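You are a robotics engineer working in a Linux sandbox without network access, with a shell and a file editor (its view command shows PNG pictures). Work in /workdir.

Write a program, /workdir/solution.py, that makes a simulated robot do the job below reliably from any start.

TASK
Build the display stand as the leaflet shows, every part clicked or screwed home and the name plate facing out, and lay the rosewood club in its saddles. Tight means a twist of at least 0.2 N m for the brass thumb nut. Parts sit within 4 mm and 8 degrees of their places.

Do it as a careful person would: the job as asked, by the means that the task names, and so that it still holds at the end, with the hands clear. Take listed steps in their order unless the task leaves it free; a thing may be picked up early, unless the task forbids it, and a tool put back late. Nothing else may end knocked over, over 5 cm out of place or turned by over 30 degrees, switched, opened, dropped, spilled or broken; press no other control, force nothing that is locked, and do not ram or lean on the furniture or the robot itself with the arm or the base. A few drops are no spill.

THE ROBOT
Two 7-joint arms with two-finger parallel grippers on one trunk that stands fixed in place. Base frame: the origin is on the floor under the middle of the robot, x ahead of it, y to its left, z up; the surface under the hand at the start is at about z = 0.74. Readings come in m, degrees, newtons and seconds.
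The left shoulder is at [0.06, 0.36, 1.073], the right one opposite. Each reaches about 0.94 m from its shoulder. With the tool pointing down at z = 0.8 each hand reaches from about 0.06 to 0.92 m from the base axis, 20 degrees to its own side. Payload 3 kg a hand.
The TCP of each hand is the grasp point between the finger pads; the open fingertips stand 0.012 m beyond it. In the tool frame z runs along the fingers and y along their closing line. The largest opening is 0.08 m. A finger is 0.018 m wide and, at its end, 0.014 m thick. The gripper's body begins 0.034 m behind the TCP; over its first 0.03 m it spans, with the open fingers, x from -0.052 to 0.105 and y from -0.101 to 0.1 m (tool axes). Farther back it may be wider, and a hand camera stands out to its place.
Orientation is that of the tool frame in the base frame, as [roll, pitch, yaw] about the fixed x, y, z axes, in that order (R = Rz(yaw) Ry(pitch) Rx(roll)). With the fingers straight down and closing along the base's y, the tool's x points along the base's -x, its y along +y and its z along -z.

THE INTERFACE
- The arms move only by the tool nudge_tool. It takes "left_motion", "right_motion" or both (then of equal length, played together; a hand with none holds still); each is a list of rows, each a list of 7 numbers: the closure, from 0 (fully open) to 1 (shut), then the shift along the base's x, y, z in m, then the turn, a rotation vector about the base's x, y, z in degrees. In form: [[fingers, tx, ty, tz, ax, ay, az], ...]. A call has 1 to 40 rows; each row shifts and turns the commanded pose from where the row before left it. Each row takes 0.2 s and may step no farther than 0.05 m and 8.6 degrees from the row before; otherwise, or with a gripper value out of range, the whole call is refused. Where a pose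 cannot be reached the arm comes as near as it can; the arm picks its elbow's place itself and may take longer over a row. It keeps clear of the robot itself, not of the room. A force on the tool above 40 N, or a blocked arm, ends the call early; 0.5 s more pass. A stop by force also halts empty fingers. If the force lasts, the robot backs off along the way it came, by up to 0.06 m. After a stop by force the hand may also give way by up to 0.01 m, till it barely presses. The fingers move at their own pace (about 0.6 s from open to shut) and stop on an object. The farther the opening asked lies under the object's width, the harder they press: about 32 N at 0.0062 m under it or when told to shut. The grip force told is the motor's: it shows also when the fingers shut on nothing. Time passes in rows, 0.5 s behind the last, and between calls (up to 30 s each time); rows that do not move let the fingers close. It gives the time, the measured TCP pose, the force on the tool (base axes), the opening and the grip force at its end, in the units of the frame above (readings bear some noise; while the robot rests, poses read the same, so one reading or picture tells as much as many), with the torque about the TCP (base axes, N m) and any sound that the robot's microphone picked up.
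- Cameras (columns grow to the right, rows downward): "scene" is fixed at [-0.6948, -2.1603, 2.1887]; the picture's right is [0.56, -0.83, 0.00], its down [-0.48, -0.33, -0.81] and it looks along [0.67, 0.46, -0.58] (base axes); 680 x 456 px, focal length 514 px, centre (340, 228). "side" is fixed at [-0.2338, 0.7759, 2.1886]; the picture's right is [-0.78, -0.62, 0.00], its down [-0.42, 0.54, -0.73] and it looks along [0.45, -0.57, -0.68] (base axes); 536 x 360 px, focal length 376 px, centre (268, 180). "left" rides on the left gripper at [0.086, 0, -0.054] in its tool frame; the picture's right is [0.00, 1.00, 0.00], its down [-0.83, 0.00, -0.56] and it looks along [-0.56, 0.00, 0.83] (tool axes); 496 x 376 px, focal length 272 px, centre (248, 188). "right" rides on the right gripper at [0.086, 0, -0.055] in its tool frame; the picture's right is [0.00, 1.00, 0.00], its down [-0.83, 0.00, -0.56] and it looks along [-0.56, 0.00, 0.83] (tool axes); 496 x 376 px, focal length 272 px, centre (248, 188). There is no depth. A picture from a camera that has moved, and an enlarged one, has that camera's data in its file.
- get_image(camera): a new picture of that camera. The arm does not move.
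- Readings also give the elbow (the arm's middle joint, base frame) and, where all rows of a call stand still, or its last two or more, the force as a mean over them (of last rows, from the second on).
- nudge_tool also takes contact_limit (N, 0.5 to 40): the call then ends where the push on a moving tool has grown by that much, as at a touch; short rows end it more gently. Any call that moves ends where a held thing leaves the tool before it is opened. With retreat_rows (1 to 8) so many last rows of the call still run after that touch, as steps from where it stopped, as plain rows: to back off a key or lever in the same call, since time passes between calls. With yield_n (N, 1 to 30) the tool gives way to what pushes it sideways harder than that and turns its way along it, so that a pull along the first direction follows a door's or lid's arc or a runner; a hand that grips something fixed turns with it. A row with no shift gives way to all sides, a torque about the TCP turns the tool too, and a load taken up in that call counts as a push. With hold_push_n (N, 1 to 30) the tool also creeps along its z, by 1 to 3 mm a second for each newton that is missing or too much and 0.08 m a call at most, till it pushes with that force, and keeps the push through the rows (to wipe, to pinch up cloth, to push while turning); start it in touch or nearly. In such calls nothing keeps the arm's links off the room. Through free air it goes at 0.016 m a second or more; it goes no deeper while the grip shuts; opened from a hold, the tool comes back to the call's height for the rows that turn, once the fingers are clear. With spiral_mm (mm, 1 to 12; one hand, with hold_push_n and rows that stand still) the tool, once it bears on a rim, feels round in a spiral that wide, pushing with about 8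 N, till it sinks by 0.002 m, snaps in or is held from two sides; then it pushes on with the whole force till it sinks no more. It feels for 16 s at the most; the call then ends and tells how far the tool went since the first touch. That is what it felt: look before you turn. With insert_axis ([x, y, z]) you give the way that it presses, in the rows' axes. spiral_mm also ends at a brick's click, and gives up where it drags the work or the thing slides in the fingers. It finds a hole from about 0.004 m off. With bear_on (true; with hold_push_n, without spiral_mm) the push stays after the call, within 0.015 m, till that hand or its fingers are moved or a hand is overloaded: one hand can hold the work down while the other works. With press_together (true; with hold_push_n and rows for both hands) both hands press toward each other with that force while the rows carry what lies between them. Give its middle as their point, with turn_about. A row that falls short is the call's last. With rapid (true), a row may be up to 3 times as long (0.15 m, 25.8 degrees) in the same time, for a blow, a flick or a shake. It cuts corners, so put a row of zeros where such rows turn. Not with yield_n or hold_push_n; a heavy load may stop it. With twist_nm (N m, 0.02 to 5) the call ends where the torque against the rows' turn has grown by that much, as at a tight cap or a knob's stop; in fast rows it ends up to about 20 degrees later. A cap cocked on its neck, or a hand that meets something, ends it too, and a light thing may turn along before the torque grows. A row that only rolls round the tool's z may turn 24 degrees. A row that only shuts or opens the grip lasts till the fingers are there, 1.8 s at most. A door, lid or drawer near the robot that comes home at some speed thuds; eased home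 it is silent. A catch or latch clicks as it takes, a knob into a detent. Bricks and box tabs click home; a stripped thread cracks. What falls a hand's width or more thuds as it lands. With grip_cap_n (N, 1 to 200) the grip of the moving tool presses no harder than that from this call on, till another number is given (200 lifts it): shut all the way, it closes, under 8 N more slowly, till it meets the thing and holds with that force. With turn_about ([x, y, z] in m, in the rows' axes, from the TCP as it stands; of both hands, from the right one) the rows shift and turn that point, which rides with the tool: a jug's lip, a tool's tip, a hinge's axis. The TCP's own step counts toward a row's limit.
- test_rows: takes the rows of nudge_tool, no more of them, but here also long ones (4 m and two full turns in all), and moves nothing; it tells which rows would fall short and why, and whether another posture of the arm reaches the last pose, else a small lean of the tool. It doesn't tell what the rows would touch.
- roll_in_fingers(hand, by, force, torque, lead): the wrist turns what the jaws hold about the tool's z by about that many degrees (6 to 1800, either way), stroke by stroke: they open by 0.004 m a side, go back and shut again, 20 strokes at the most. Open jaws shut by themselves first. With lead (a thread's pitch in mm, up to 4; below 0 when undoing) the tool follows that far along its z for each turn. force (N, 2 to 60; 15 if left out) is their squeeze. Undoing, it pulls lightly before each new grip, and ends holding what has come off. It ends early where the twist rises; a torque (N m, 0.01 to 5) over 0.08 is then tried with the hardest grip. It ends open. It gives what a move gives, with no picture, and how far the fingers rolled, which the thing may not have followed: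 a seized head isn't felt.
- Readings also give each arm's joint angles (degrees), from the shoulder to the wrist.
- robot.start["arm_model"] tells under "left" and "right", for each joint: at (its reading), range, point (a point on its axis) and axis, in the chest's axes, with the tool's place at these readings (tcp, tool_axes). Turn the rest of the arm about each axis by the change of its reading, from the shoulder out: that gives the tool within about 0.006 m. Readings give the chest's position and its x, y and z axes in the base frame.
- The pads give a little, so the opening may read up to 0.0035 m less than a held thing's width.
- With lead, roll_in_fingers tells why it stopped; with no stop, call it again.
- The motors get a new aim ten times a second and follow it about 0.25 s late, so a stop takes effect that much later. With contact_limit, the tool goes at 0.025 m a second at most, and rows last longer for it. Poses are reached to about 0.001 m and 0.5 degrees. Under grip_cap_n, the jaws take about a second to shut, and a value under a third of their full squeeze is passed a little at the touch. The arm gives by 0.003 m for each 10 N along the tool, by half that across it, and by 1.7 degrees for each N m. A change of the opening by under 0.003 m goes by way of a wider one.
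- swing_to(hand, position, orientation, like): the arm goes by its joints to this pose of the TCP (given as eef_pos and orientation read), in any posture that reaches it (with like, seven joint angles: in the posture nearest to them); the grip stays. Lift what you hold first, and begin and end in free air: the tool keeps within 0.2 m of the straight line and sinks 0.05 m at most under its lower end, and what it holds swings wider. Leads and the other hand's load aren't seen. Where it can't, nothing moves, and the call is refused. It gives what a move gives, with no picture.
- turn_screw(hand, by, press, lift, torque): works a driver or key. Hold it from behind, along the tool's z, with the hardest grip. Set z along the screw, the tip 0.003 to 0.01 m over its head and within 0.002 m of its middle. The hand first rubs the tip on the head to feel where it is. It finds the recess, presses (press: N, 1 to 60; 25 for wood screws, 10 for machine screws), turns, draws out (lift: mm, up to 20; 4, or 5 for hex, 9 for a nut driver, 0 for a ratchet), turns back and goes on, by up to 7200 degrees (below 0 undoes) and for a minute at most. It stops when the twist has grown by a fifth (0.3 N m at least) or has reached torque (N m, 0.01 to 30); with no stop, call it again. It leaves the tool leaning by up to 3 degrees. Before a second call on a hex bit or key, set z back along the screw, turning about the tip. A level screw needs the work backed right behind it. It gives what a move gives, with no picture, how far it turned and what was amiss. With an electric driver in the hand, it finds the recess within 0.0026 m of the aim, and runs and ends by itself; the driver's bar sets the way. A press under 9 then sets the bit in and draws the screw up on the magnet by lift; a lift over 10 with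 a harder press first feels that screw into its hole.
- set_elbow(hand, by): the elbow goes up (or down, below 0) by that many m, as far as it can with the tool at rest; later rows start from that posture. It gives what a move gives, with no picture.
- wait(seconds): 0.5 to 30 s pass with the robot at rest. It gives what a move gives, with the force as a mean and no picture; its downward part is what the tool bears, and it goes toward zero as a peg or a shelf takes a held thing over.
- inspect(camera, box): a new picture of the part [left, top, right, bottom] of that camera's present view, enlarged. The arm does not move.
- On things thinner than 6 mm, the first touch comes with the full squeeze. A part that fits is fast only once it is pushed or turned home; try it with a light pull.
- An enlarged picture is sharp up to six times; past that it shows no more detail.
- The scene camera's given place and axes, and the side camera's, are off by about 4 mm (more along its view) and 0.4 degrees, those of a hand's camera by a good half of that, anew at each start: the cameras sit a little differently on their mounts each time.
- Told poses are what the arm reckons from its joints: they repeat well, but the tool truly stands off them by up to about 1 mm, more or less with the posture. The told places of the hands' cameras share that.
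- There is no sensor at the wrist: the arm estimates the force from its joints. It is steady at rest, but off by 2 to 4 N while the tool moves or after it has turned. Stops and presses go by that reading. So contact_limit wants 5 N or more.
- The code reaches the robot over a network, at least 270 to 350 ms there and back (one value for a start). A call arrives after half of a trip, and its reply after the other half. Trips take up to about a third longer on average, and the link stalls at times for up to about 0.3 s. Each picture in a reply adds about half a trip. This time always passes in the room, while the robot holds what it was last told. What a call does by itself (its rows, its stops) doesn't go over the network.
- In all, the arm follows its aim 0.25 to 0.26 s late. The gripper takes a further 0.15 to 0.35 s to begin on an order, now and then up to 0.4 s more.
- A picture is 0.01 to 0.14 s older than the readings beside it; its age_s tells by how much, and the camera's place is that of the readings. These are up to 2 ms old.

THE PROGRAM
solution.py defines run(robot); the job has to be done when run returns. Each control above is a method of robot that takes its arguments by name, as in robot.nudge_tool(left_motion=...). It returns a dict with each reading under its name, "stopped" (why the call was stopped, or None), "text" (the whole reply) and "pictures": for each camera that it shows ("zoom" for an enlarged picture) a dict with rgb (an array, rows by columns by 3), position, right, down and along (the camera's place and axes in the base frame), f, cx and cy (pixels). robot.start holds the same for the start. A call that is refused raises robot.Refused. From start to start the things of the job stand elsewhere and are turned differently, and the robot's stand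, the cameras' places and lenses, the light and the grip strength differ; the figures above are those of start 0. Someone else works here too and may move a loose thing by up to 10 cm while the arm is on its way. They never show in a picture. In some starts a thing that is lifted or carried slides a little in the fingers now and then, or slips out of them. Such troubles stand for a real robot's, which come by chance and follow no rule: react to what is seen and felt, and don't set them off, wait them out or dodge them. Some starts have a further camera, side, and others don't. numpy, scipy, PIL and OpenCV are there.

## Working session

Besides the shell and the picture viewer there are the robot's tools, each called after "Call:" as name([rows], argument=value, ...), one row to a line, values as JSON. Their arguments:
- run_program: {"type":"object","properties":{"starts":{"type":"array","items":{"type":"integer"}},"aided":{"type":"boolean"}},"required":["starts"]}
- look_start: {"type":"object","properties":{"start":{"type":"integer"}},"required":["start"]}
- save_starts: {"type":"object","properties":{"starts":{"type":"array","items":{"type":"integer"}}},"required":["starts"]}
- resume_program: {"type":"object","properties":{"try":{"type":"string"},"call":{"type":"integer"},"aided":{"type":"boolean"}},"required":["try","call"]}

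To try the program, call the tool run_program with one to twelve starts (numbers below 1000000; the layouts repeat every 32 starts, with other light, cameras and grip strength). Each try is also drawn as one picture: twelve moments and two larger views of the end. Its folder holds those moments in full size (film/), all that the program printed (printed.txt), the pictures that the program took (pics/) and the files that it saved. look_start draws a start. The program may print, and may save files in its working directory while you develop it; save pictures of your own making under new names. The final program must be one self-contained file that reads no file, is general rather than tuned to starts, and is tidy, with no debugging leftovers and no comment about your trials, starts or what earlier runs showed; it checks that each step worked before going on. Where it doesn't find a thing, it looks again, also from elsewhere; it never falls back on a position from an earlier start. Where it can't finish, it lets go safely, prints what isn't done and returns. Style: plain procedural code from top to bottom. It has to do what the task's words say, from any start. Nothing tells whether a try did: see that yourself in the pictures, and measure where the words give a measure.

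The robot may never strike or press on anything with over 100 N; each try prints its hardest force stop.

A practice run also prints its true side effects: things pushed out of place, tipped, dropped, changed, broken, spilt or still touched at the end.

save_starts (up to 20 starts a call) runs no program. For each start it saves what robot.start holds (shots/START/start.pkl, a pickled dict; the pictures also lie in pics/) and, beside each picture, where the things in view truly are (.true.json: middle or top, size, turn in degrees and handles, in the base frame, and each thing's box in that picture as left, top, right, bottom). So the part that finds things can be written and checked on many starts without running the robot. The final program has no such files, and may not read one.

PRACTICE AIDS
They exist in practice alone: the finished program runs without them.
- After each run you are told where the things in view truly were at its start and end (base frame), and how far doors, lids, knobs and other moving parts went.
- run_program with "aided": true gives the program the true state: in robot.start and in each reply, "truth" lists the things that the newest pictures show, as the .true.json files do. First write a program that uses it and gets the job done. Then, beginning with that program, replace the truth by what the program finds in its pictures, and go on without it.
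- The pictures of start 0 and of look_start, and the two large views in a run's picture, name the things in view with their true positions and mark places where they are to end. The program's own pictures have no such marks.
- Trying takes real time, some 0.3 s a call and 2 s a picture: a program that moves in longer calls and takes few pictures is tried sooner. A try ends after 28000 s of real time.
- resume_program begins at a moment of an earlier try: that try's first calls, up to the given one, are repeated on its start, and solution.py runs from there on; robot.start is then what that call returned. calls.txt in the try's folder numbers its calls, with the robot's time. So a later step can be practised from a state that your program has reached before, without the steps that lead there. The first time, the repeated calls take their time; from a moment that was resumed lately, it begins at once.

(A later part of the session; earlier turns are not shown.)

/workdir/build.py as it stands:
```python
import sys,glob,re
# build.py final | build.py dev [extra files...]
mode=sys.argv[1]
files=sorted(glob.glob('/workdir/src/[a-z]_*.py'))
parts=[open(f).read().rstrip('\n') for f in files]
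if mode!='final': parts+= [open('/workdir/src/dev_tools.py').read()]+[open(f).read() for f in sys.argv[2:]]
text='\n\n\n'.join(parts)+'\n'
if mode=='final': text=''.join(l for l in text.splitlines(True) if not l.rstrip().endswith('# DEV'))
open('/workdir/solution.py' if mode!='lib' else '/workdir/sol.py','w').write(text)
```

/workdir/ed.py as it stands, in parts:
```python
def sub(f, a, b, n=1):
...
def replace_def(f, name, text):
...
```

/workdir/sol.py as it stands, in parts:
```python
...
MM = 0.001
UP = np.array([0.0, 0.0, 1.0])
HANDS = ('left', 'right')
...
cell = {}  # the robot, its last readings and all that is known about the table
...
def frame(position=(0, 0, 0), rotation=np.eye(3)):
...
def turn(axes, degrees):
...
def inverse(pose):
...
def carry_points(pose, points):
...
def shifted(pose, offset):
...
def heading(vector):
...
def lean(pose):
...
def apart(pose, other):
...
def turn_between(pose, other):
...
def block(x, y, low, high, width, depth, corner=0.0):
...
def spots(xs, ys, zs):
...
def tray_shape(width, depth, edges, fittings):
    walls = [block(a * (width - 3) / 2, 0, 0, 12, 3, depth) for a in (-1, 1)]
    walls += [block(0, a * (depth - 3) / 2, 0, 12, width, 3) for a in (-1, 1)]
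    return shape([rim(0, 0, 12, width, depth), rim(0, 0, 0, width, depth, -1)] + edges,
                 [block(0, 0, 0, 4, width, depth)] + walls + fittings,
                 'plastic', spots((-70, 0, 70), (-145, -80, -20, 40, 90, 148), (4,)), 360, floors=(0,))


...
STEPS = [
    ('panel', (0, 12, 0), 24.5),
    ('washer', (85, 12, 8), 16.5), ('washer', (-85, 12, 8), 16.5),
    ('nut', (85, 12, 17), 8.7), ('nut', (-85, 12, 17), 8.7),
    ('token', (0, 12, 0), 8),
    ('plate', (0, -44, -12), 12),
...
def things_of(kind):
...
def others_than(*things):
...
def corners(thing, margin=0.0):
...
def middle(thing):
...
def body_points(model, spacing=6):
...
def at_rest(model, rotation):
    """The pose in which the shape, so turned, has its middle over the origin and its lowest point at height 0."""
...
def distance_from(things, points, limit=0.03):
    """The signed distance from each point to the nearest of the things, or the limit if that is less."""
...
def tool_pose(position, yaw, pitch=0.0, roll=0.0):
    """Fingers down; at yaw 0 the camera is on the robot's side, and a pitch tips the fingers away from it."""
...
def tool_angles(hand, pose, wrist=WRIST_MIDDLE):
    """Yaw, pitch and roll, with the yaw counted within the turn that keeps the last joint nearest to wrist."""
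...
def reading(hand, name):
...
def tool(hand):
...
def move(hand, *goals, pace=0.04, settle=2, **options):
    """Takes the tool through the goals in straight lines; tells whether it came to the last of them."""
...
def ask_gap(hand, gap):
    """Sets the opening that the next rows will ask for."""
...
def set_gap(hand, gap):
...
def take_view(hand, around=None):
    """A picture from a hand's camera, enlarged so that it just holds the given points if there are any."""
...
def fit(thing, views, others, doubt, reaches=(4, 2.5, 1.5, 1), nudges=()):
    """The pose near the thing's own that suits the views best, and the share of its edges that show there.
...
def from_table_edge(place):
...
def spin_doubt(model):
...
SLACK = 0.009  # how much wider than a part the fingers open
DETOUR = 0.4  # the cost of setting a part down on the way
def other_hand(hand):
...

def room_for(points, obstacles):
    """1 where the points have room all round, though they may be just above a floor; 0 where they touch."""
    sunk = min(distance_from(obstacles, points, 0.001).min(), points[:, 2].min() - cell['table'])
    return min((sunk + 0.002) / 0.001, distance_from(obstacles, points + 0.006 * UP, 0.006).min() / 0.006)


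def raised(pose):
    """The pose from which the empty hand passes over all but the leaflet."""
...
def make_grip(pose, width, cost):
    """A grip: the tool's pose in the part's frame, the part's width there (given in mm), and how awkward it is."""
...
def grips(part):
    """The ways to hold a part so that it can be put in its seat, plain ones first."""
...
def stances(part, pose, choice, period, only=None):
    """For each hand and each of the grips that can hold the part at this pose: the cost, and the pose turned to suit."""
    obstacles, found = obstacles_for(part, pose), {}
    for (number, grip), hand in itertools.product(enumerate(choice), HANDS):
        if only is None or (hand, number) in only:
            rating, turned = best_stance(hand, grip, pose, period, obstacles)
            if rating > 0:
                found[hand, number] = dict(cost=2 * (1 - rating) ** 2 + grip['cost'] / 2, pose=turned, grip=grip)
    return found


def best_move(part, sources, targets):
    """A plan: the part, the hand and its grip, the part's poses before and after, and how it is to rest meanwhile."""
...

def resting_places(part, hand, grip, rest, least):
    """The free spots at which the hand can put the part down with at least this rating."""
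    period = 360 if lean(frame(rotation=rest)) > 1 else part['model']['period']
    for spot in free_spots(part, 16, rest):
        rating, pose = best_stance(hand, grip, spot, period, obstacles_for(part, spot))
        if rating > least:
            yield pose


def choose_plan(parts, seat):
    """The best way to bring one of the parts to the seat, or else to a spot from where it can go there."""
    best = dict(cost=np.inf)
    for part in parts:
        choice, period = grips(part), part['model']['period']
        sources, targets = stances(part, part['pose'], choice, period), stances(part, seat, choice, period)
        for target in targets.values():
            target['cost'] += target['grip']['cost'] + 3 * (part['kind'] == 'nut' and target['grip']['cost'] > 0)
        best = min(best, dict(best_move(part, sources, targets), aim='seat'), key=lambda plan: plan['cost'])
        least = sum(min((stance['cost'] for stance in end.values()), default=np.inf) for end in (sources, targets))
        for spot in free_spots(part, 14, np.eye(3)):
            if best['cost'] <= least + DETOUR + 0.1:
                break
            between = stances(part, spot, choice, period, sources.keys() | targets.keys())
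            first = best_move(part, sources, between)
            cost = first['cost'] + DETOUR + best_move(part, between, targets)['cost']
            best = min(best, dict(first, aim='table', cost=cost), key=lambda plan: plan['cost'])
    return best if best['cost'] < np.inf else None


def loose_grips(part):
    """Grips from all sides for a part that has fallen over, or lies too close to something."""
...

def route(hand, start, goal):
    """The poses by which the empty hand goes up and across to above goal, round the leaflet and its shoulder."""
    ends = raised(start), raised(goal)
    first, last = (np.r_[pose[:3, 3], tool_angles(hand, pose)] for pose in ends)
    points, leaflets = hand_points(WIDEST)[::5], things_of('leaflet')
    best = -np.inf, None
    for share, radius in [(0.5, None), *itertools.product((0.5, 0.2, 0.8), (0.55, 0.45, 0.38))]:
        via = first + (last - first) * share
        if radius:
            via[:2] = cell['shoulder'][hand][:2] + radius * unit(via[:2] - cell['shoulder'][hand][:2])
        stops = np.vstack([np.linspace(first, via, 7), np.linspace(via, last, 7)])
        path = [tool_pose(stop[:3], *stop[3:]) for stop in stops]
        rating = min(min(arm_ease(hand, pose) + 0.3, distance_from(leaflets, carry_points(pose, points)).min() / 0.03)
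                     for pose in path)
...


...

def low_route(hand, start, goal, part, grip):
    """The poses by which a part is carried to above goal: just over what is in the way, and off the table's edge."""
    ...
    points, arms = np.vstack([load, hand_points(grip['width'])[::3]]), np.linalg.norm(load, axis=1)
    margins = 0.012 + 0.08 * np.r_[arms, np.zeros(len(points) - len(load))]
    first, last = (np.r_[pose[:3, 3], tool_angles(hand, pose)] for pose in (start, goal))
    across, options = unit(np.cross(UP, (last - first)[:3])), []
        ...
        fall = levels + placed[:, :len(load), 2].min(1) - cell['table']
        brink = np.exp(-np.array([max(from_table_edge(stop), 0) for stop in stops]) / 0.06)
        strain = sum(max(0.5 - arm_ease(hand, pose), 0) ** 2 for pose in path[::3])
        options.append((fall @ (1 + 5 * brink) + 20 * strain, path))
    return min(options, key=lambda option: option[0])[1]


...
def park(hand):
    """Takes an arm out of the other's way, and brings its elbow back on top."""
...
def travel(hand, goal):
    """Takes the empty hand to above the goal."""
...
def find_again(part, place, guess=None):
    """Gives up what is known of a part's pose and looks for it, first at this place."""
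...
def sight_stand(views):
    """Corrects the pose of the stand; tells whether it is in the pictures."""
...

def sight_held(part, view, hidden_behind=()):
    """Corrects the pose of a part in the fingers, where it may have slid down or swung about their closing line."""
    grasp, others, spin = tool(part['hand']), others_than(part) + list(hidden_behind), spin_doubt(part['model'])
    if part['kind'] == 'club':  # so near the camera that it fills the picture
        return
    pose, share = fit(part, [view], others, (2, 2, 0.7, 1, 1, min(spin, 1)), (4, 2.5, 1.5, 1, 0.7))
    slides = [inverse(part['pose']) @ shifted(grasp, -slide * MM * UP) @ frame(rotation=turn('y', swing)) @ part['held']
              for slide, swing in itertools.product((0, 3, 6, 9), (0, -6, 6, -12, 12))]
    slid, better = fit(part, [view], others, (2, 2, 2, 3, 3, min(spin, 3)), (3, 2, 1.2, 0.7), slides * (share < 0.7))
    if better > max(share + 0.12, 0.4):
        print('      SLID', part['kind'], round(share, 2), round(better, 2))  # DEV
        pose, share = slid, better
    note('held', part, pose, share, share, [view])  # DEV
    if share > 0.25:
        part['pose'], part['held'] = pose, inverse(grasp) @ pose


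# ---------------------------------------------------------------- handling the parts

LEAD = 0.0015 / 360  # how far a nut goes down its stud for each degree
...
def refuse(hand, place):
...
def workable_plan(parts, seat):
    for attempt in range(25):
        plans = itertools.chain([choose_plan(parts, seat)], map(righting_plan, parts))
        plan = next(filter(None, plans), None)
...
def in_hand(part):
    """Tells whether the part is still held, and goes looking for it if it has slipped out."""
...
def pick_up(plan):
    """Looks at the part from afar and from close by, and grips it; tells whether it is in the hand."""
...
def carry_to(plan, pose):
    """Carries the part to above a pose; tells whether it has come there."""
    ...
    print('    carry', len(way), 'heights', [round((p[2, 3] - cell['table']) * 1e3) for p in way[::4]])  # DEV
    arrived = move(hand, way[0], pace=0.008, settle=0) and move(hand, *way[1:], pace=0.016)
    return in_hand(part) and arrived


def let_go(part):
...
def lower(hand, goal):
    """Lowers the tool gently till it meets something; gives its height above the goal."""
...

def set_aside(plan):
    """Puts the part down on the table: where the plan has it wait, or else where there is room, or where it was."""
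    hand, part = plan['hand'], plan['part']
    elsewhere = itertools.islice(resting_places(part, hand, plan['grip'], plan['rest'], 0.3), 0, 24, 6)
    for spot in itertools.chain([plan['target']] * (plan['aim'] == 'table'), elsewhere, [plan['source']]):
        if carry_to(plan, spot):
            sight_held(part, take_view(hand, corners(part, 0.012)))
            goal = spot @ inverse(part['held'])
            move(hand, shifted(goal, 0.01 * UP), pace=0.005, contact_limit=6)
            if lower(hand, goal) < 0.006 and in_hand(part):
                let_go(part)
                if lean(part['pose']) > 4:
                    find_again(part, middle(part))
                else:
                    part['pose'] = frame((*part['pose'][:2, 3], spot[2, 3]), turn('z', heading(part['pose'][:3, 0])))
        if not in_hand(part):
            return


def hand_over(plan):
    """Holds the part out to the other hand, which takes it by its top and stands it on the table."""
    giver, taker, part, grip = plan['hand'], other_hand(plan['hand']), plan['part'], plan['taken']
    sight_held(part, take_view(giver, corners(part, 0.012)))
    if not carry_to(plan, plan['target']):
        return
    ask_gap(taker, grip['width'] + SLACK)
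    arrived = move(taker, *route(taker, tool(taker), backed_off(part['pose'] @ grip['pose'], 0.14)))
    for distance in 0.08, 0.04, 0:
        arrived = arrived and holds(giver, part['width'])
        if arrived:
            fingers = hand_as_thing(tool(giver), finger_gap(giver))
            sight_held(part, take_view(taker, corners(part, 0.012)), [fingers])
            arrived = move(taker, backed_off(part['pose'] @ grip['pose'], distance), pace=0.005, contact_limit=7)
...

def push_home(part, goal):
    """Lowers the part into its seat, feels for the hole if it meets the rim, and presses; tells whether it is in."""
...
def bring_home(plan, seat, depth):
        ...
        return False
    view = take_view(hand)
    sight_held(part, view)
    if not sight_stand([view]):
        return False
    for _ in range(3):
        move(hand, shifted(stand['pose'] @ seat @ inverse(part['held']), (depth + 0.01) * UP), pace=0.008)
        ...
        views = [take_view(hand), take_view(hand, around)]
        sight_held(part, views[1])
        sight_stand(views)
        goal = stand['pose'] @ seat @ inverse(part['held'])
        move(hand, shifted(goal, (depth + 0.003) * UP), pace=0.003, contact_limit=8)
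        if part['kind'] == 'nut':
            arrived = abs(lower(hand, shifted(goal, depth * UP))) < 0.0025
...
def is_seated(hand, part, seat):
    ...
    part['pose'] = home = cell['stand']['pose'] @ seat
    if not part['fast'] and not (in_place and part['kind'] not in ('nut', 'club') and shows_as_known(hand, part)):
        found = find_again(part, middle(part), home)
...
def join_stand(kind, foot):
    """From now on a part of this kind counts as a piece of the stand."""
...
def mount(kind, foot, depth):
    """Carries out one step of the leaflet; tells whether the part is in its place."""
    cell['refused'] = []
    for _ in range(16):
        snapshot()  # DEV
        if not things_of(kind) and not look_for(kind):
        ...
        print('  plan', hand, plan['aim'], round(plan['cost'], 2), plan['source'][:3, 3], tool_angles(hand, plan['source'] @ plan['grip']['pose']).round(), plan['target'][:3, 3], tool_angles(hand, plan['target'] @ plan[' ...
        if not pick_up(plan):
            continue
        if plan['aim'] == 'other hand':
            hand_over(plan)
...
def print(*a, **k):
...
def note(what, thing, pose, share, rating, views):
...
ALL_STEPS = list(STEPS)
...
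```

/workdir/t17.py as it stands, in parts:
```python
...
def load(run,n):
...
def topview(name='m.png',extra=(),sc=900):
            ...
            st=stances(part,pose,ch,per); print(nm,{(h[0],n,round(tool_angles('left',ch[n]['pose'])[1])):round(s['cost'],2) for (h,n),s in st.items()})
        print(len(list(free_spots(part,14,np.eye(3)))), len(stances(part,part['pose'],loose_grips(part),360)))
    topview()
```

View /workdir/m.png

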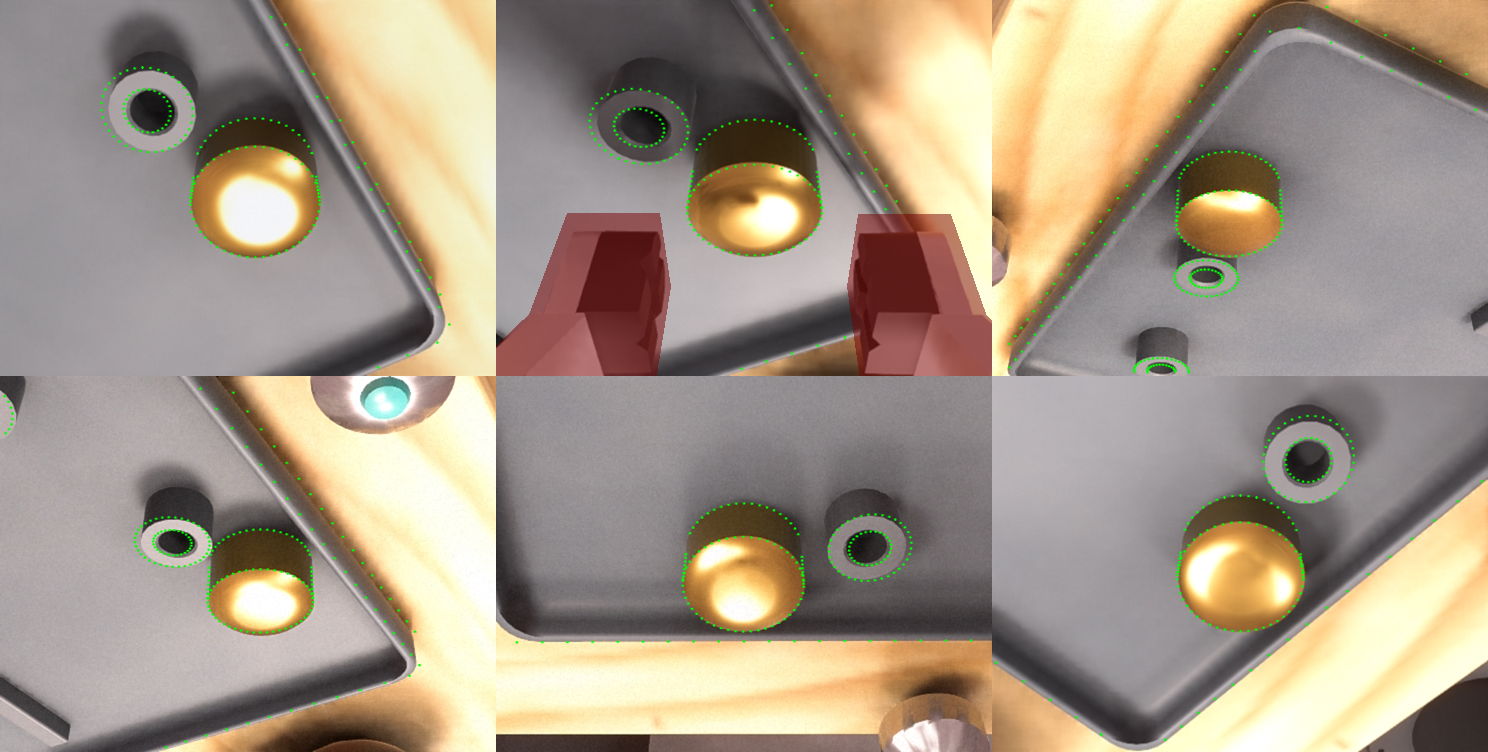

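```bash
cd /workdir && grep -n "STEP plate" -A32 runs/030_start96/log.txt | cut -c1-250; for f in runs/0{2[0-9],30}_start*/log.txt; do awk '/^STEP/{p=($2=="plate")} p&&/lowered|pressed|spiral/{printf "%s | ", substr($0,5,40)} END{print ""}' $f; done | grep -v '^$'; cat o1.txt
```

```text
198:STEP plate (0, -44, -12) 1201.6 16:22:48
199-   snapshot 470 
200-      recognise plate v85 share 0.72 rating 143.47 moved [-0.   0.6 -1.1] [-0.2 -0.1  0.1]
201-! examine plate [0.4923 0.3519] (array([0.4929, 0.3519, 0.743 ]), 0)
202-   snapshot 476 
203-  plan left seat 0.24 [0.4929 0.3519 0.743 ] [-90.   0.  -0.] [ 0.6464 -0.0061  0.7522] [-94.  -0.  -0.] 0
204-      look plate v86 share 0.90 rating 0.90 moved [ 0.6 -0.   0. ] [ 0.  -0.  -0.1]
205-      look plate v87 share 0.78 rating 0.78 moved [0.7 0.1 0. ] [-0.  0.  0.]
206-    carry 37 heights [70, 70, 70, 77, 79, 78, 60, 60, 78, 78]
207-      held plate v88 share 0.87 rating 0.87 moved [0.1 0.1 0.3] [-0.   0.2 -0. ]
208-      stand plinth v88 share 0.70 rating 0.70 moved [-0.6  0.6  0.5] [-0.1  0.2 -0. ]
209-      held plate v90 share 0.87 rating 0.87 moved [-0.1 -0.   0.3] [-0.   0.3 -0. ]
210-      stand plinth v90 share 0.69 rating 0.69 moved [-0.1 -0.5  0.4] [-0.2  0.  -0.1]
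211-    #492 1253.7 23:41 nudge l contac=6 [644.2 -40.5 793.2] F [-1.5 -0.8 -0.3] gap 5.9 | stopped in row 7 (left hand): TOUCH
212-    lowered [ 0.  -0.5  6.4]
213-    #493 1261.3 23:56 nudge l hold_p=8 spiral=3 insert=[ 0  0 -1] [644.7 -41.3 786.8] F [-1.8  1.2  1.6] gap 5.9 | the left tool went since the first touch: [0.0006, -0.0005, -0.0002] stopped in row 3 (left hand): it sank and bears again, or is h
214-    #494 1263.3 24:01 nudge l contac=14 [644.6 -41.7 786.8] F [ 1.4 -0.5  0.1] gap 5.9 | stopped in row 5 (left hand): TOUCH
215-    pressed [ 0.4 -1.7 -0. ]
216-        truth name plate [0.647, -0.004, 0.778] yaw -94.0 tilt 7
217-      stand plinth v91 share 0.68 rating 0.68 moved [ 0.1  0.2 -0.1] [ 0.2 -0.1 -0.1]
218-      seated plate v92 share 0.67 rating 0.67 moved [-1.8  0.   0.8] [-0.1  0.7  0.2]
219-STEP concho (110, -42, -10) 1267.1 16:24:07
220-   snapshot 498 
221-  plan right seat 0.0 [ 0.4123 -0.3949  0.7402] [45. -0. -0.] [ 0.6404 -0.1152  0.7546] [41. -0.  0.] 0
222-      look concho v93 share 0.86 rating 0.86 moved [ 0.7 -0.4  0. ] [-0.  0. -0.]
223-      look concho v94 share 0.82 rating 0.82 moved [0.2 0.4 0.1] [-0. -0.  0.]
224-    carry 45 heights [44, 53, 43, 42, 42, 42, 42, 50, 64, 64, 64, 64]
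225-      held concho v95 share 0.68 rating 0.68 moved [-0.4 -0.2  0.5] [-0.2 -0.4 -0. ]
226-      stand plinth v95 share 0.73 rating 0.73 moved [ 0.1 -0.4 -0.5] [-0.1 -0.3  0.4]
227-      held concho v97 share 0.66 rating 0.66 moved [-0.4 -0.1  0.2] [-0.1  0.1 -0. ]
228-      stand plinth v97 share 0.72 rating 0.72 moved [ 0.1 -0.  -0.1] [ 0.  -0.1 -0. ]
229-    #516 1306.0 24:46 nudge r contac=6 [ 641.7 -114.8  787.3] F [-1.  -0.6  1.1] gap 26.9 | stopped in row 4 (right hand): TOUCH
230-    lowered [0.2 0.5 9.7]
lowered [ 0.2 -0.4 10.4] | #376 1054.2 nudge l hold_p=8 spiral=3 in | pressed [-0.4 -0.3 -0.6] | 
lowered [ 0.3  0.1 -1. ] | pressed [ 0.3 -0.  -1. ] | 
lowered [ 0.4 -0.2  8.9] | #506 1311.5 26:27 nudge l hold_p=8 spira | pressed [-0.5  1.6  4. ] | pressed [-0.4  1.4  3.7] | lowered [-0.   0.2  9.1] | #515 1332.1 27:12 nudge l hold_p=8 spira | pressed [0.1 1.1 4.2] | pressed [0.3 0.9 4.1] | lowered [-0.4 -0.5  7.5] | #524 1357.8 27:54 nudge l hold_p=8 spira | pressed [-0.6  2.3  4.4] | pressed [-0.4  2.1  4.3] | lowered [-0.   0.5  9.9] | #589 1502.6 30:12 nudge l hold_p=8 spira | pressed [-1.4 -3.   4.4] | pressed [-1.4 -3.2  4.5] | lowered [-0.7  0.1  7.1] | #598 1526.9 30:51 nudge l hold_p=8 spira | pressed [-2.8  7.2  5.4] | pressed [-2.8  7.2  5.4] | lowered [ 0.6  0.3 12.1] | #605 1546.6 31:23 nudge l hold_p=8 spira | pressed [-0.2  2.   5.9] | pressed [-0.2  2.   5.9] | lowered [-0.1  0.4  9.9] | #668 1683.8 33:48 nudge l hold_p=8 spira | pressed [0.5 1.  4.5] | pressed [0.7 0.8 4.3] | lowered [ 0.2  0.2 10. ] | #677 1706.7 34:26 nudge l hold_p=8 spira | pressed [-0.9 -2.7  4.6] | pressed [-0.7 -2.9  4.5] | lowered [ 0.3 -0.2  6.4] | #686 1728.8 35:02 nudge l hold_p=8 spira | pressed [ 0.4 -3.6  3.3] | pressed [ 0.5 -2.4  0.2] | 
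lowered [0.4 0.  3.8] | #458 1146.0 22:05 nudge l hold_p=8 spira | pressed [-0.4  1.2  1.2] | 
lowered [ 0.5 -0.5 -0.1] | pressed [ 0.4 -0.7 -0.6] | 
lowered [ 0.4 -0.4 -0.9] | pressed [ 0.5 -0.4 -0.9] | 
lowered [ 0.  -0.6 10.7] | #463 1180.3 22:33 nudge l hold_p=8 spira | pressed [ 0.7  0.1 -0.7] | 
lowered [ 0.  -0.5  6.4] | #493 1261.3 23:56 nudge l hold_p=8 spira | pressed [ 0.4 -1.7 -0. ] | 
lowered [ 0.7 -0.5  0.1] | pressed [ 0.8 -0.3 -0.4] | 
23 n17 x0.67 nut>R20:1.48@49 stoutp>L-0:0.40@49 larges>L-0:0.40@49  24
24 n17 x0.73 nut>R10:0.46@49 stoutp>L-0:0.40@49 larges>L-0:0.40@49  9
25 n17 x0.72 nut>R-0:0.40@147 stoutp>L-0:0.40@147 larges>L-0:0.54@140  6
26 n17 x0.66 nut>R-0:0.47@49  8
27 n17 x0.67 washer>R-0:0.44@49 stoutp>L-30:1.24@49  15
28 n17 x0.75 washer>R-30:1.45@35 washer>R-30:2.06@35 nut>R10:0.46@35 stoutp>L-0:0.40@35 larges>L-0:0.54@35 clubR-10:0.69  26
29 n17 x0.72 washer>R-0:0.40@42 nut>R-0:0.40@42  7
30 n17 x0.60  7
31 n17 x0.52  7
```

```bash
cd /workdir && cat > e1.py <<'E'
from ed import *
# room
sub('b', """    walls = [block(a * (width - 3) / 2, 0, 0, 12, 3, depth) for a in (-1, 1)]
    walls += [block(0, a * (depth - 3) / 2, 0, 12, width, 3) for a in (-1, 1)]""",
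"""    walls = [block(a * (width - 4) / 2, 0, 0, 12.5, 4, depth) for a in (-1, 1)]
    walls += [block(0, a * (depth - 4) / 2, 0, 12.5, width, 4) for a in (-1, 1)]""")
replace_def('f', 'room_for', '''
def room_for(points, obstacles):
    """1 where the points have room all round, though they may be just above a floor; 0 where they touch."""
    rooms = [distance_from(obstacles, points + rise * UP, room).min() / room
             for rise, room in ((0.002, 0.001), (0.006, 0.006))]
    return min(*rooms, (points[:, 2].min() + 0.002 - cell['table']) / 0.001)
''')
sub('f', "            if rating > 0:\n", "            if rating > 0.1:\n")
replace_def('f', 'free_spots', '''
def free_spots(part, count, rest, hands):
    """Poses on the bare table where the part, turned by rest and any yaw, could wait; those in easy reach first."""
    low, high = cell['table top'][:, 0].min(0), cell['table top'][:, 0].max(0)
    places = spots(*(np.arange(a, b, 7) for a, b in zip(low / MM, high / MM)), (cell['table'] / MM + 6,))
    from_edge, others = np.array([from_table_edge(place) for place in places]), others_than(part)
    reach = np.array([np.linalg.norm(places[:, :2] - cell['shoulder'][hand][:2], axis=1) for hand in hands])
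    merit = np.minimum(distance_from(others, places, 0.09), 1.3 * from_edge)
    merit -= np.maximum(reach.max(0) - 0.72, 0) / 3 + np.maximum(0.36 - reach.min(0), 0) / 3
    body, resting, chosen = body_points(part['model'], 8), at_rest(part['model'], rest), []
    for _ in range(count):
        chosen.append(places[merit.argmax()])
        merit[np.linalg.norm(places - chosen[-1], axis=1) < 0.05] = -np.inf
    yaws = range(0, 360 if lean(resting) > 1 else part['model']['period'] or 1, 45)
    for nearer, (x, y, _), yaw in itertools.product((0, 0.012), chosen, yaws):
        pose = frame((x - nearer, y, cell['table']), turn('z', yaw)) @ resting
        points = carry_points(pose, body)
        on_table = from_table_edge((x - nearer, y)) > 0.02 and min(map(from_table_edge, points[::3])) > -0.008
        if on_table and distance_from(others, points).min() > 0.008:
            yield pose
''')
sub('f', "free_spots(part, 16, rest):", "free_spots(part, 16, rest, [hand]):")
sub('f', "free_spots(part, 14, np.eye(3)):", "free_spots(part, 14, np.eye(3), HANDS):")
sub('f', "least + DETOUR + 0.1:", "least + DETOUR + 0.2:")
sub('f', "cost = first['cost'] + DETOUR + best_move(part, between, targets)['cost']",
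         "cost = first['cost'] + DETOUR + brink(spot[:2, 3], 0.02) + best_move(part, between, targets)['cost']")
sub('f', "def resting_places(", '''def brink(place, width):
    """1 at the table's edge and beyond; it fades over this width."""
    return np.exp(-max(from_table_edge(place), 0) / width)


def resting_places(''')
sub('f', """        brink = np.exp(-np.array([max(from_table_edge(stop), 0) for stop in stops]) / 0.06)
""", "")
sub('f', "options.append((fall @ (1 + 5 * brink) + 20 * strain, path))", "options.append((fall @ [1 + 5 * brink(stop, 0.06) for stop in stops] + 20 * strain, path))")
sub('f', """    margins = 0.012 + 0.08 * np.r_[arms, np.zeros(len(points) - len(load))]
""", """    margins = np.full(len(points), 0.012)
    margins[:len(load)] = max(0.012, room_to_slide(part, grip['pose']) + 0.006) + 0.08 * arms
""")
sub('f', "def low_route(", '''def room_to_slide(part, grasp):
    """How far a part can slide down in the fingers and still be held, with the tool at this pose in its frame."""
    return np.clip(part['model']['bounds'][1, 2] - grasp[2, 3] + 0.011, 0.006, 0.023)


def low_route(''')
sub('f', "def route(", '''def dragging_plan(part):
    """A way to draw a part that is hemmed in to where it can be gripped, with the fingertips pressed on its top."""
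    model, pose, others = part['model'], part['pose'], others_than(part)
    body = carry_points(pose, np.vstack([body_points(model), model['edges'][:, :3]]))
    waist = carry_points(pose, np.array(model['waists'][-1]) * MM)
    top = np.r_[waist[:2], body[np.linalg.norm((body - waist)[:, :2], axis=1) < 0.01, 2].max() + 0.013]
    presses = [make_grip(inverse(pose) @ tool_pose(top, yaw, pitch), 0, (pitch / 42) ** 2)
               for yaw in range(0, 360, 30) for pitch in (0, 20, 35)]
    sources, choice = stances(part, pose, presses, 360), loose_grips(part)[::3]
    touching = min(distance_from(others, body + 0.002 * UP).min(), 0) - 0.0003
    for distance in 0.03, 0.015, 0.05, 0.08:
        plans = []
        for shift in distance * turn('z', np.arange(0, 360, 22.5)[:, None])[:, :, 0]:
            swept = np.vstack([body + 0.002 * UP + shift * share for share in np.linspace(0, 1, int(distance / 0.003))])
            if distance_from(others, swept, 0.001).min() > touching and from_table_edge(middle(part) + shift) > 0.02:
                target = shifted(pose, shift)
                plan = best_move(part, sources, stances(part, target, presses, 360))
                gripping = min((stance['cost'] for stance in stances(part, target, choice, 360).values()), default=np.inf)
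                plans.append(dict(plan, aim='drag', cost=plan['cost'] + 3 * gripping + brink(middle(part) + shift, 0.02)))
        if any(plan['cost'] < 4 for plan in plans):
            return min(plans, key=lambda plan: plan['cost'])
    return None


def route(''')
replace_def('g', 'sight_held', '''
def sight_held(part, view, hidden_behind=()):
    """Corrects the pose of a held part, which may have slid down or swung in the fingers; tells whether it shows."""
    grasp, others, spin = tool(part['hand']), others_than(part) + list(hidden_behind), spin_doubt(part['model'])
    if part['kind'] == 'club':  # so near the camera that it fills the picture
        return True
    pose, share = fit(part, [view], others, (2, 2, 0.7, 1, 1, min(spin, 1)), (4, 2.5, 1.5, 1, 0.7))
    depths = np.arange(0, room_to_slide(part, inverse(part['held'])) + 0.002, 0.003)
    slides = [inverse(part['pose']) @ shifted(grasp, -depth * UP) @ frame(rotation=turn('y', swing)) @ part['held']
              for depth, swing in itertools.product(depths, (0, -6, 6, -12, 12))]
    slid, better = fit(part, [view], others, (2, 2, 2, 3, 3, min(spin, 3)), (3, 2, 1.2, 0.7), slides * (share < 0.7))
    if better > share + 0.12:
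        print('      SLID', part['kind'], round(share, 2), round(better, 2))  # DEV
        pose, share = slid, better
    note('held', part, pose, share, share, [view])  # DEV
    if share > 0.45:
        part['pose'], part['held'] = pose, inverse(grasp) @ pose
    return share > 0.45
''')
sub('h', "map(righting_plan, parts))", "map(righting_plan, parts), map(dragging_plan, parts))")
sub('h', """    arrived = move(hand, way[0], pace=0.008, settle=0) and move(hand, *way[1:], pace=0.016)
    return in_hand(part) and arrived
""", """    if move(hand, way[0], pace=0.008, settle=0):
        move(hand, *way[1:], pace=0.016)
    if apart(tool(hand), way[-1]) > 0.003: print('    short', (tool(hand) - way[-1])[:3, 3], turn_between(tool(hand), way[-1]), reading(hand, 'ft_force'))  # DEV
    return in_hand(part) and apart(tool(hand), way[-1]) < 0.01
""")
replace_def('h', 'set_aside', '''
def set_aside(plan):
    """Puts the part down on the table: where the plan has it wait, or else where there is room, or where it was."""
    hand, part = plan['hand'], plan['part']
    elsewhere = itertools.islice(resting_places(part, hand, plan['grip'], plan['rest'], 0.3), 0, 24, 6)
    for spot in itertools.chain([plan['target']] * (plan['aim'] == 'table'), elsewhere, [plan['source']]):
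        if carry_to(plan, spot):
            sighted = sight_held(part, take_view(hand, corners(part, 0.012)))
            goal = spot @ inverse(part['held'])
            move(hand, shifted(goal, 0.01 * UP), pace=0.005, contact_limit=6)
            if (lower(hand, goal) < 0.006 or not sighted) and in_hand(part):
                let_go(part)
                if lean(part['pose']) > 4 or not sighted:
                    find_again(part, middle(part))
                else:
                    part['pose'] = frame((*part['pose'][:2, 3], spot[2, 3]), turn('z', heading(part['pose'][:3, 0])))
        if not in_hand(part):
            return


def drag(plan):
    """Presses the fingertips on the part and draws it along; then looks where it has come to lie."""
    hand, part = plan['hand'], plan['part']
    start, shift = plan['source'] @ plan['grip']['pose'], (plan['target'] - plan['source'])[:3, 3]
    ask_gap(hand, SLACK)
    if travel(hand, start) and move(hand, shifted(start, 0.008 * UP), pace=0.005, contact_limit=7):
        lower(hand, shifted(start, -0.004 * UP))
        pressed = shifted(tool(hand), -0.0025 * UP)
        move(hand, pressed, shifted(pressed, shift), pace=0.002)
    refuse(hand, start)
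    find_again(part, middle(part) + shift / 2, plan['target'])
''')
sub('h', "def push_home(", '''def hook_in(part, goal):
    """Dips one end of the plate into its slot and draws it against the slot's end, so that the other end clears."""
    hand, home = part['hand'], goal @ part['held']
    over, dipped, drawn, level = (home @ frame((along * MM, 0, rise * MM), turn('y', tilt)) @ inverse(part['held'])
                                  for along, rise, tilt in ((-2.5, 18, 4), (-2.5, 11, 4), (1.5, 11, 4), (1.5, 7, 0)))
    move(hand, over, pace=0.003)
    if move(hand, dipped, pace=0.002, contact_limit=6):
        move(hand, drawn, level, pace=0.0008)
    print('    hooked', ((tool(hand) - level)[:3, 3] * 1e3).round(1), reading(hand, 'ft_force'))  # DEV


def push_home(''')
sub('h', """    view = take_view(hand)
    sight_held(part, view)
    if not sight_stand([view]):
        return False
""", """    view = take_view(hand)
    if not sight_held(part, view) or not sight_stand([view]):
        return False
""")
sub('h', """        sight_held(part, views[1])
        sight_stand(views)
        goal = stand['pose'] @ seat @ inverse(part['held'])
        move(hand, shifted(goal, (depth + 0.003) * UP), pace=0.003, contact_limit=8)
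""", """        if not sight_held(part, views[1]):
            return False
        sight_stand(views)
        goal = stand['pose'] @ seat @ inverse(part['held'])
        move(hand, shifted(goal, (depth + 0.003) * UP), pace=0.003, contact_limit=8)
        if part['kind'] == 'plate':
            hook_in(part, goal)
""")
sub('h', "part['kind'] not in ('nut', 'club') and", "part['kind'] not in ('nut', 'plate', 'club') and")
sub('h', "    for _ in range(16):\n        snapshot", "    for _ in range(24):\n        snapshot")
sub('h', """        if not pick_up(plan):
            continue
""", """        if plan['aim'] == 'drag':
            drag(plan)
            continue
        if not pick_up(plan):
            continue
""")
E
python e1.py && python build.py lib && cat > t.py <<'E'
from t17 import *
def show(p):
    if p is None: print('   None'); return
    print('  ',p['hand'],p['aim'],round(p['cost'],2),p['source'][:3,3],tool_angles(p['hand'],p['source']@p['grip']['pose']).round(),p['target'][:3,3],tool_angles(p['hand'],p['target']@p['grip']['pose']).round(), round(from_table_edge(p['target'][:2,3]),3))
for run,n in (('030_start92',593),('030_start77',502),('030_start85',84),('030_start96',697)):
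    cell.clear(); load(run,n); kind,foot,_=STEPS[len(cell['done'])]; print(run,kind,len(things_of(kind)))
    seat=cell['stand']['pose']@frame(np.array(foot)*MM)
    t=time.time(); p=choose_plan(things_of(kind),seat); show(p); print(round(time.time()-t,1))
    if p is None and things_of(kind):
        for f in (righting_plan,dragging_plan):
            t=time.time(); p=f(things_of(kind)[0]); show(p); print(round(time.time()-t,1))
E
python t.py
```

```text
030_start92 large saddle 1
   left table 1.18 [0.724  0.3195 0.7448] [-0.  0. -0.] [0.527  0.176  0.7408] [-90.  -0.   0.] 0.023
1.6
030_start77 nut 1
   None
0.8
   None
1.1
   None
9.4
030_start85 panel 1
   None
0.2
   None
0.6
   None
19.8
030_start96 large saddle 1
   None
0.1
   None
0.1
   left drag 0.13 [0.6653 0.2906 0.7432] [-60.   0.   0.] [0.6653 0.3206 0.7432] [-60.   0.   0.] 0.265
0.4
```

```bash
cd /workdir && cat > t.py <<'E'
from t17 import *
for run,n in (('030_start77',502),('030_start85',84)):
    cell.clear(); load(run,n); kind,foot,_=STEPS[len(cell['done'])]; part=things_of(kind)[0]
    model, pose, others = part['model'], part['pose'], others_than(part)
    body = carry_points(pose, np.vstack([body_points(model), model['edges'][:, :3]]))
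    waist = carry_points(pose, np.array(model['waists'][-1]) * MM)
    top = np.r_[waist[:2], body[np.linalg.norm((body - waist)[:, :2], axis=1) < 0.01, 2].max() + 0.013]
    presses = [make_grip(inverse(pose) @ tool_pose(top, yaw, pitch), 0, (pitch / 42) ** 2)
               for yaw in range(0, 360, 30) for pitch in (0, 20, 35)]
    print(top,len(stances(part, pose, presses, 360)), distance_from(others, body + 0.002 * UP).min(), len(loose_grips(part)))
    for distance in 0.03, 0.015, 0.05:
        for shift in distance * turn('z', np.arange(0, 360, 45)[:, None])[:, :, 0]:
            swept = np.vstack([body + 0.002 * UP + shift * share for share in np.linspace(0, 1, int(distance / 0.003))])
            target = shifted(pose, shift)
            print(shift,round(distance_from(others, swept, 0.001).min(),4), round(from_table_edge(middle(part) + shift),3), len(stances(part, target, presses, 360)), min((stance['cost'] for stance in stances(part, target, loose_grips(part)[::3], 360).values()), default=np.inf))
topview()
E
python t.py
```

```text
[ 0.6181 -0.1903  0.7735] 37 0.0021535247033814854 468
[0.03 0.   0.  ] 0.001 0.1 26 inf
[0.0212 0.0212 0.    ] 0.001 0.091 35 inf
[0.   0.03 0.  ] 0.001 0.07 35 inf
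[-0.0212  0.0212  0.    ] -0.002 0.049 39 inf
[-0.03  0.    0.  ] -0.002 0.04 48 inf
[-0.0212 -0.0212  0.    ] -0.002 0.049 47 inf
[-0.   -0.03  0.  ] -0.0068 0.07 34 inf
[ 0.0212 -0.0212  0.    ] -0.0068 0.091 26 inf
[0.015 0.    0.   ] 0.001 0.085 27 inf
[0.0106 0.0106 0.    ] 0.001 0.081 36 inf
[0.    0.015 0.   ] 0.001 0.07 35 inf
[-0.0106  0.0106  0.    ] -0.002 0.06 38 inf
[-0.015  0.     0.   ] -0.0019 0.055 40 inf
[-0.0106 -0.0106  0.    ] -0.002 0.06 42 inf
[-0.    -0.015  0.   ] -0.0068 0.07 30 inf
[ 0.0106 -0.0106  0.    ] -0.0053 0.081 28 inf
[0.05 0.   0.  ] 0.001 0.12 19 inf
[0.0354 0.0354 0.    ] 0.001 0.105 29 inf
[0.   0.05 0.  ] -0.002 0.07 35 inf
[-0.0354  0.0354  0.    ] -0.002 0.035 42 0.8390982783449905
[-0.05  0.    0.  ] -0.002 0.02 50 0.6672335330041127
[-0.0354 -0.0354  0.    ] -0.002 0.035 44 inf
[-0.   -0.05  0.  ] -0.0068 0.07 34 inf
[ 0.0354 -0.0354  0.    ] -0.0068 0.105 28 inf
[0.5423 0.1325 0.7602] 39 0.013123721348991736 168
[0.03 0.   0.  ] -0.0074 0.076 2 inf
[0.0212 0.0212 0.    ] -0.0059 0.068 15 inf
[0.   0.03 0.  ] 0.001 0.046 41 inf
[-0.0212  0.0212  0.    ] 0.001 0.025 35 inf
[-0.03  0.    0.  ] 0.001 0.016 33 inf
[-0.0212 -0.0212  0.    ] 0.001 0.025 35 inf
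[-0.   -0.03  0.  ] 0.001 0.046 37 inf
[ 0.0212 -0.0212  0.    ] -0.006 0.068 12 inf
[0.015 0.    0.   ] -0.0012 0.061 39 inf
[0.0106 0.0106 0.    ] 0.001 0.057 39 inf
[0.    0.015 0.   ] 0.001 0.046 39 inf
[-0.0106  0.0106  0.    ] 0.001 0.036 37 inf
[-0.015  0.     0.   ] 0.001 0.031 37 inf
[-0.0106 -0.0106  0.    ] 0.001 0.036 37 inf
[-0.    -0.015  0.   ] 0.001 0.046 39 inf
[ 0.0106 -0.0106  0.    ] 0.001 0.057 39 inf
[0.05 0.   0.  ] -0.0074 0.096 0 inf
[0.0354 0.0354 0.    ] -0.007 0.082 0 inf
[0.   0.05 0.  ] 0.001 0.046 40 inf
[-0.0354  0.0354  0.    ] 0.001 0.011 36 inf
[-0.05  0.    0.  ] 0.001 -0.004 36 inf
[-0.0354 -0.0354  0.    ] 0.001 0.011 36 inf
[-0.   -0.05  0.  ] 0.001 0.046 36 inf
[ 0.0354 -0.0354  0.    ] -0.0079 0.082 0 inf
```

View /workdir/m.png

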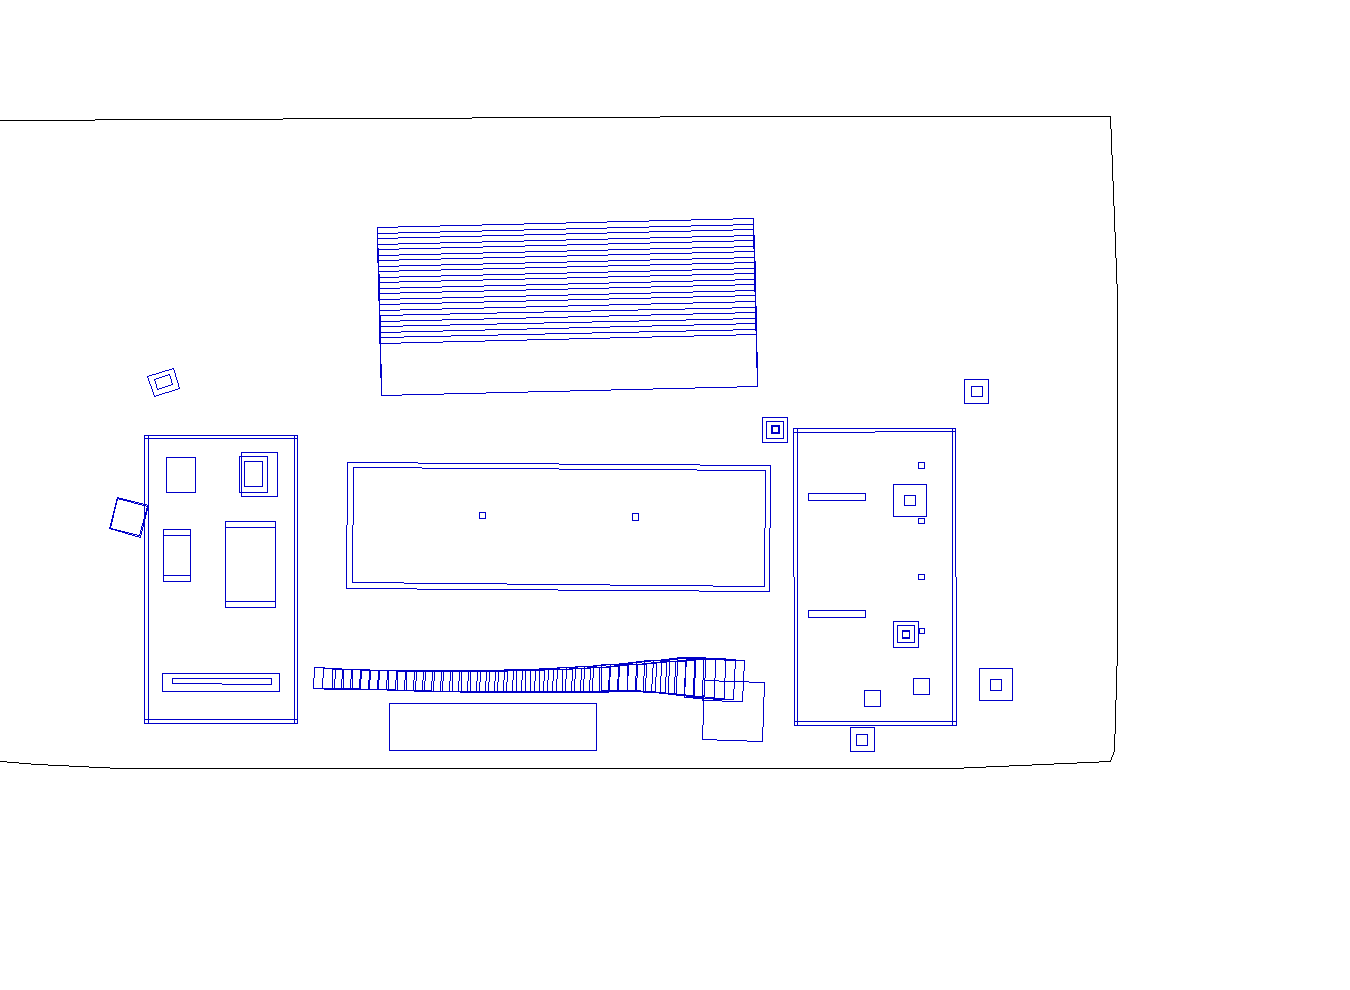

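```bash
cd /workdir && python - <<'E'
from ed import *
sub('f',"loose_grips(part)[::3]","grips(part) if lean(pose) < 20 else loose_grips(part)")
E
python build.py lib && cat > t.py <<'E'
from t17 import *
def show(p):
    if p is None: print('   None'); return
    print('  ',p['hand'],p['aim'],round(p['cost'],2),p['source'][:3,3],tool_angles(p['hand'],p['source']@p['grip']['pose']).round(),p['target'][:3,3],tool_angles(p['hand'],p['target']@p['grip']['pose']).round(), round(from_table_edge(p['target'][:2,3]),3))
for run,n in (('030_start77',502),('030_start85',84),('030_start96',697)):
    cell.clear(); load(run,n); kind,foot,_=STEPS[len(cell['done'])]; print(run,kind,len(things_of(kind)))
    seat=cell['stand']['pose']@frame(np.array(foot)*MM); part=things_of(kind)[0]; print(part['pose'][:3,3],lean(part['pose']))
    t=time.time(); p=dragging_plan(part); show(p); print(round(time.time()-t,1))
    part['pose']=p['target']; show(choose_plan([part],seat))
topview()
E
python t.py
```

```text
030_start77 nut 1
[ 0.6181 -0.1904  0.7444] 0.9280529941796023
   right drag 2.21 [ 0.6181 -0.1904  0.7444] [60.  0.  0.] [ 0.6459 -0.2019  0.7444] [60.  0.  0.] 0.098
1.0
   right table 0.49 [ 0.6459 -0.2019  0.7444] [60. -1. -1.] [0.597  0.082  0.7401] [90. -0.  0.] 0.049
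030_start85 panel 1
[0.5425 0.2025 0.7394] 0.3467760622023561
   right drag 0.28 [0.5425 0.2025 0.7394] [90.  0. -0.] [0.5213 0.1813 0.7394] [90.  0. -0.] 0.025
5.2
   left seat 0.0 [0.5213 0.1813 0.7394] [-90.  -0.   0.] [0.7766 0.1289 0.7643] [-90.   0.   0.] 0.281
030_start96 large saddle 1
[0.6653 0.2906 0.7432] 0.11484842444605237
   left drag 0.0 [0.6653 0.2906 0.7432] [-60.   0.   0.] [0.6376 0.302  0.7432] [-60.   0.   0.] 0.238
0.8
   left table 0.6 [0.6376 0.302  0.7432] [-94.  -0.   0.] [ 0.449  -0.132   0.7402] [-90.  -0.   0.] 0.049
```

```bash
cd /workdir && python - <<'E'
from ed import *
sub('f',"""    for distance in 0.03, 0.015, 0.05, 0.08:
        plans = []
        for shift in distance * turn('z', np.arange(0, 360, 22.5)[:, None])[:, :, 0]:
""","""    for distances in (0.03, 0.015), (0.05, 0.08):
        plans = []
        for distance, bearing in itertools.product(distances, range(0, 360, 30)):
            shift = distance * turn('z', bearing)[:, 0]
""")
E
cat > x_drop.py <<'E'
import zlib
DROPPED = set(); RNG = [None]
real_move = move
def carry_to(plan, pose):
    hand, part = plan['hand'], plan['part']
    park(other_hand(hand))
    grip = dict(plan['grip'], pose=inverse(part['held']))
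    way = low_route(hand, tool(hand), pose @ grip['pose'], part, grip)
    print('    carry', len(way), 'heights', [round((p[2, 3] - cell['table']) * 1e3) for p in way[::4]])
    key = len(cell['done'])
    if move(hand, way[0], pace=0.008, settle=0):
        if key not in DROPPED and part['kind'] in DROPS and len(way) > 4:
            DROPPED.add(key); k = int(RNG[0].integers(2, len(way) - 1))
            move(hand, *way[1:k], pace=0.016, settle=0); set_gap(hand, part['width'] + 0.006); set_gap(hand, 0)
            print('! TEST DROP', part['kind'], tool(hand)[:3, 3], round(from_table_edge(tool(hand)[:3, 3]), 3)); move(hand, *way[k:], pace=0.016)
        else: move(hand, *way[1:], pace=0.016)
    if apart(tool(hand), way[-1]) > 0.003: print('    short', (tool(hand) - way[-1])[:3, 3], turn_between(tool(hand), way[-1]), reading(hand, 'ft_force'))
    return in_hand(part) and apart(tool(hand), way[-1]) < 0.01
def build():
    seed = zlib.crc32(cell['robot'].start['pictures']['left']['rgb'].tobytes()); RNG[0] = np.random.default_rng(seed)
    global DROPS
    chosen, DROPS = SUBSETS[seed % len(SUBSETS)]
    STEPS[:] = ALL_STEPS[:] = [STEPS[i] for i in chosen]; print('! SUBSET', [s[0] for s in STEPS])
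    for kind, foot, depth in STEPS:
        print('STEP', kind, foot, cell['reading']['time_s'], time.strftime('%H:%M:%S'))
        if not mount(kind, np.array(foot) * MM, depth * MM): print('! FAILED', kind); break
        join_stand(kind, np.array(foot) * MM); cell['done'].append((kind, foot, depth))
SUBSETS = [((6, 9, 11), ('slim pillar', 'small saddle')), ((6, 10, 12), ('stout pillar', 'large saddle')), ((9, 11, 6), ('plate', 'small saddle'))]
E
python build.py dev x_drop.py && python lint.py
```

```text
unused local .rim x
unused local .rim y
unused local .rim z
unused local .rim width
unused local .rim depth
unused local .rim up
unused local .rim rounding
unused local .rim corners
unused local .rim walls
unused local .posts x
unused local .posts y
unused local .posts low
unused local .posts high
unused local .posts width
unused local .posts depth
unused local .posts rounding
unused local .tube places
unused local .tube radii
unused local .tube upper
unused local .plate_shape field
unused local .things_of kind
unused local .others_than things
unused local .fit.shown_at pose
unused local .calibrate tip
unused local .candidates step
unused local .search chart
unused local .recognise chart
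unused local .recognise floors
unused local .hand_as_thing gap
unused local .room_for obstacles
unused local .obstacles_for pose
unused local .best_move part
unused local .best_move targets
unused local .loose_grips level
unused local .toppling_plans hand
unused local .dragging_plan top
unused local .lookouts rows
unused local .run chest
unused local .Spy __init__
unused local .Spy __getattr__
unused local .trace known
unused local .draw T
UNDEFINED .carry_to DROPS
unused globals ['draw', 'montage', 'real_move', 'restore', 'shot', 'truth_things']
REDEFINED run
REDEFINED carry_to
REDEFINED build
long lines [613, 825, 969, 1022, 1124, 1293, 1294, 1458, 1495, 1511, 1883, 1946, 1947, 1980, 1991, 1993, 2009, 2010, 2011, 2013, 2022, 2034, 2039, 2042, 2048, 2055, 2058, 2059, 2085, 2091, 2095, 2117, 2119, 2130]
```

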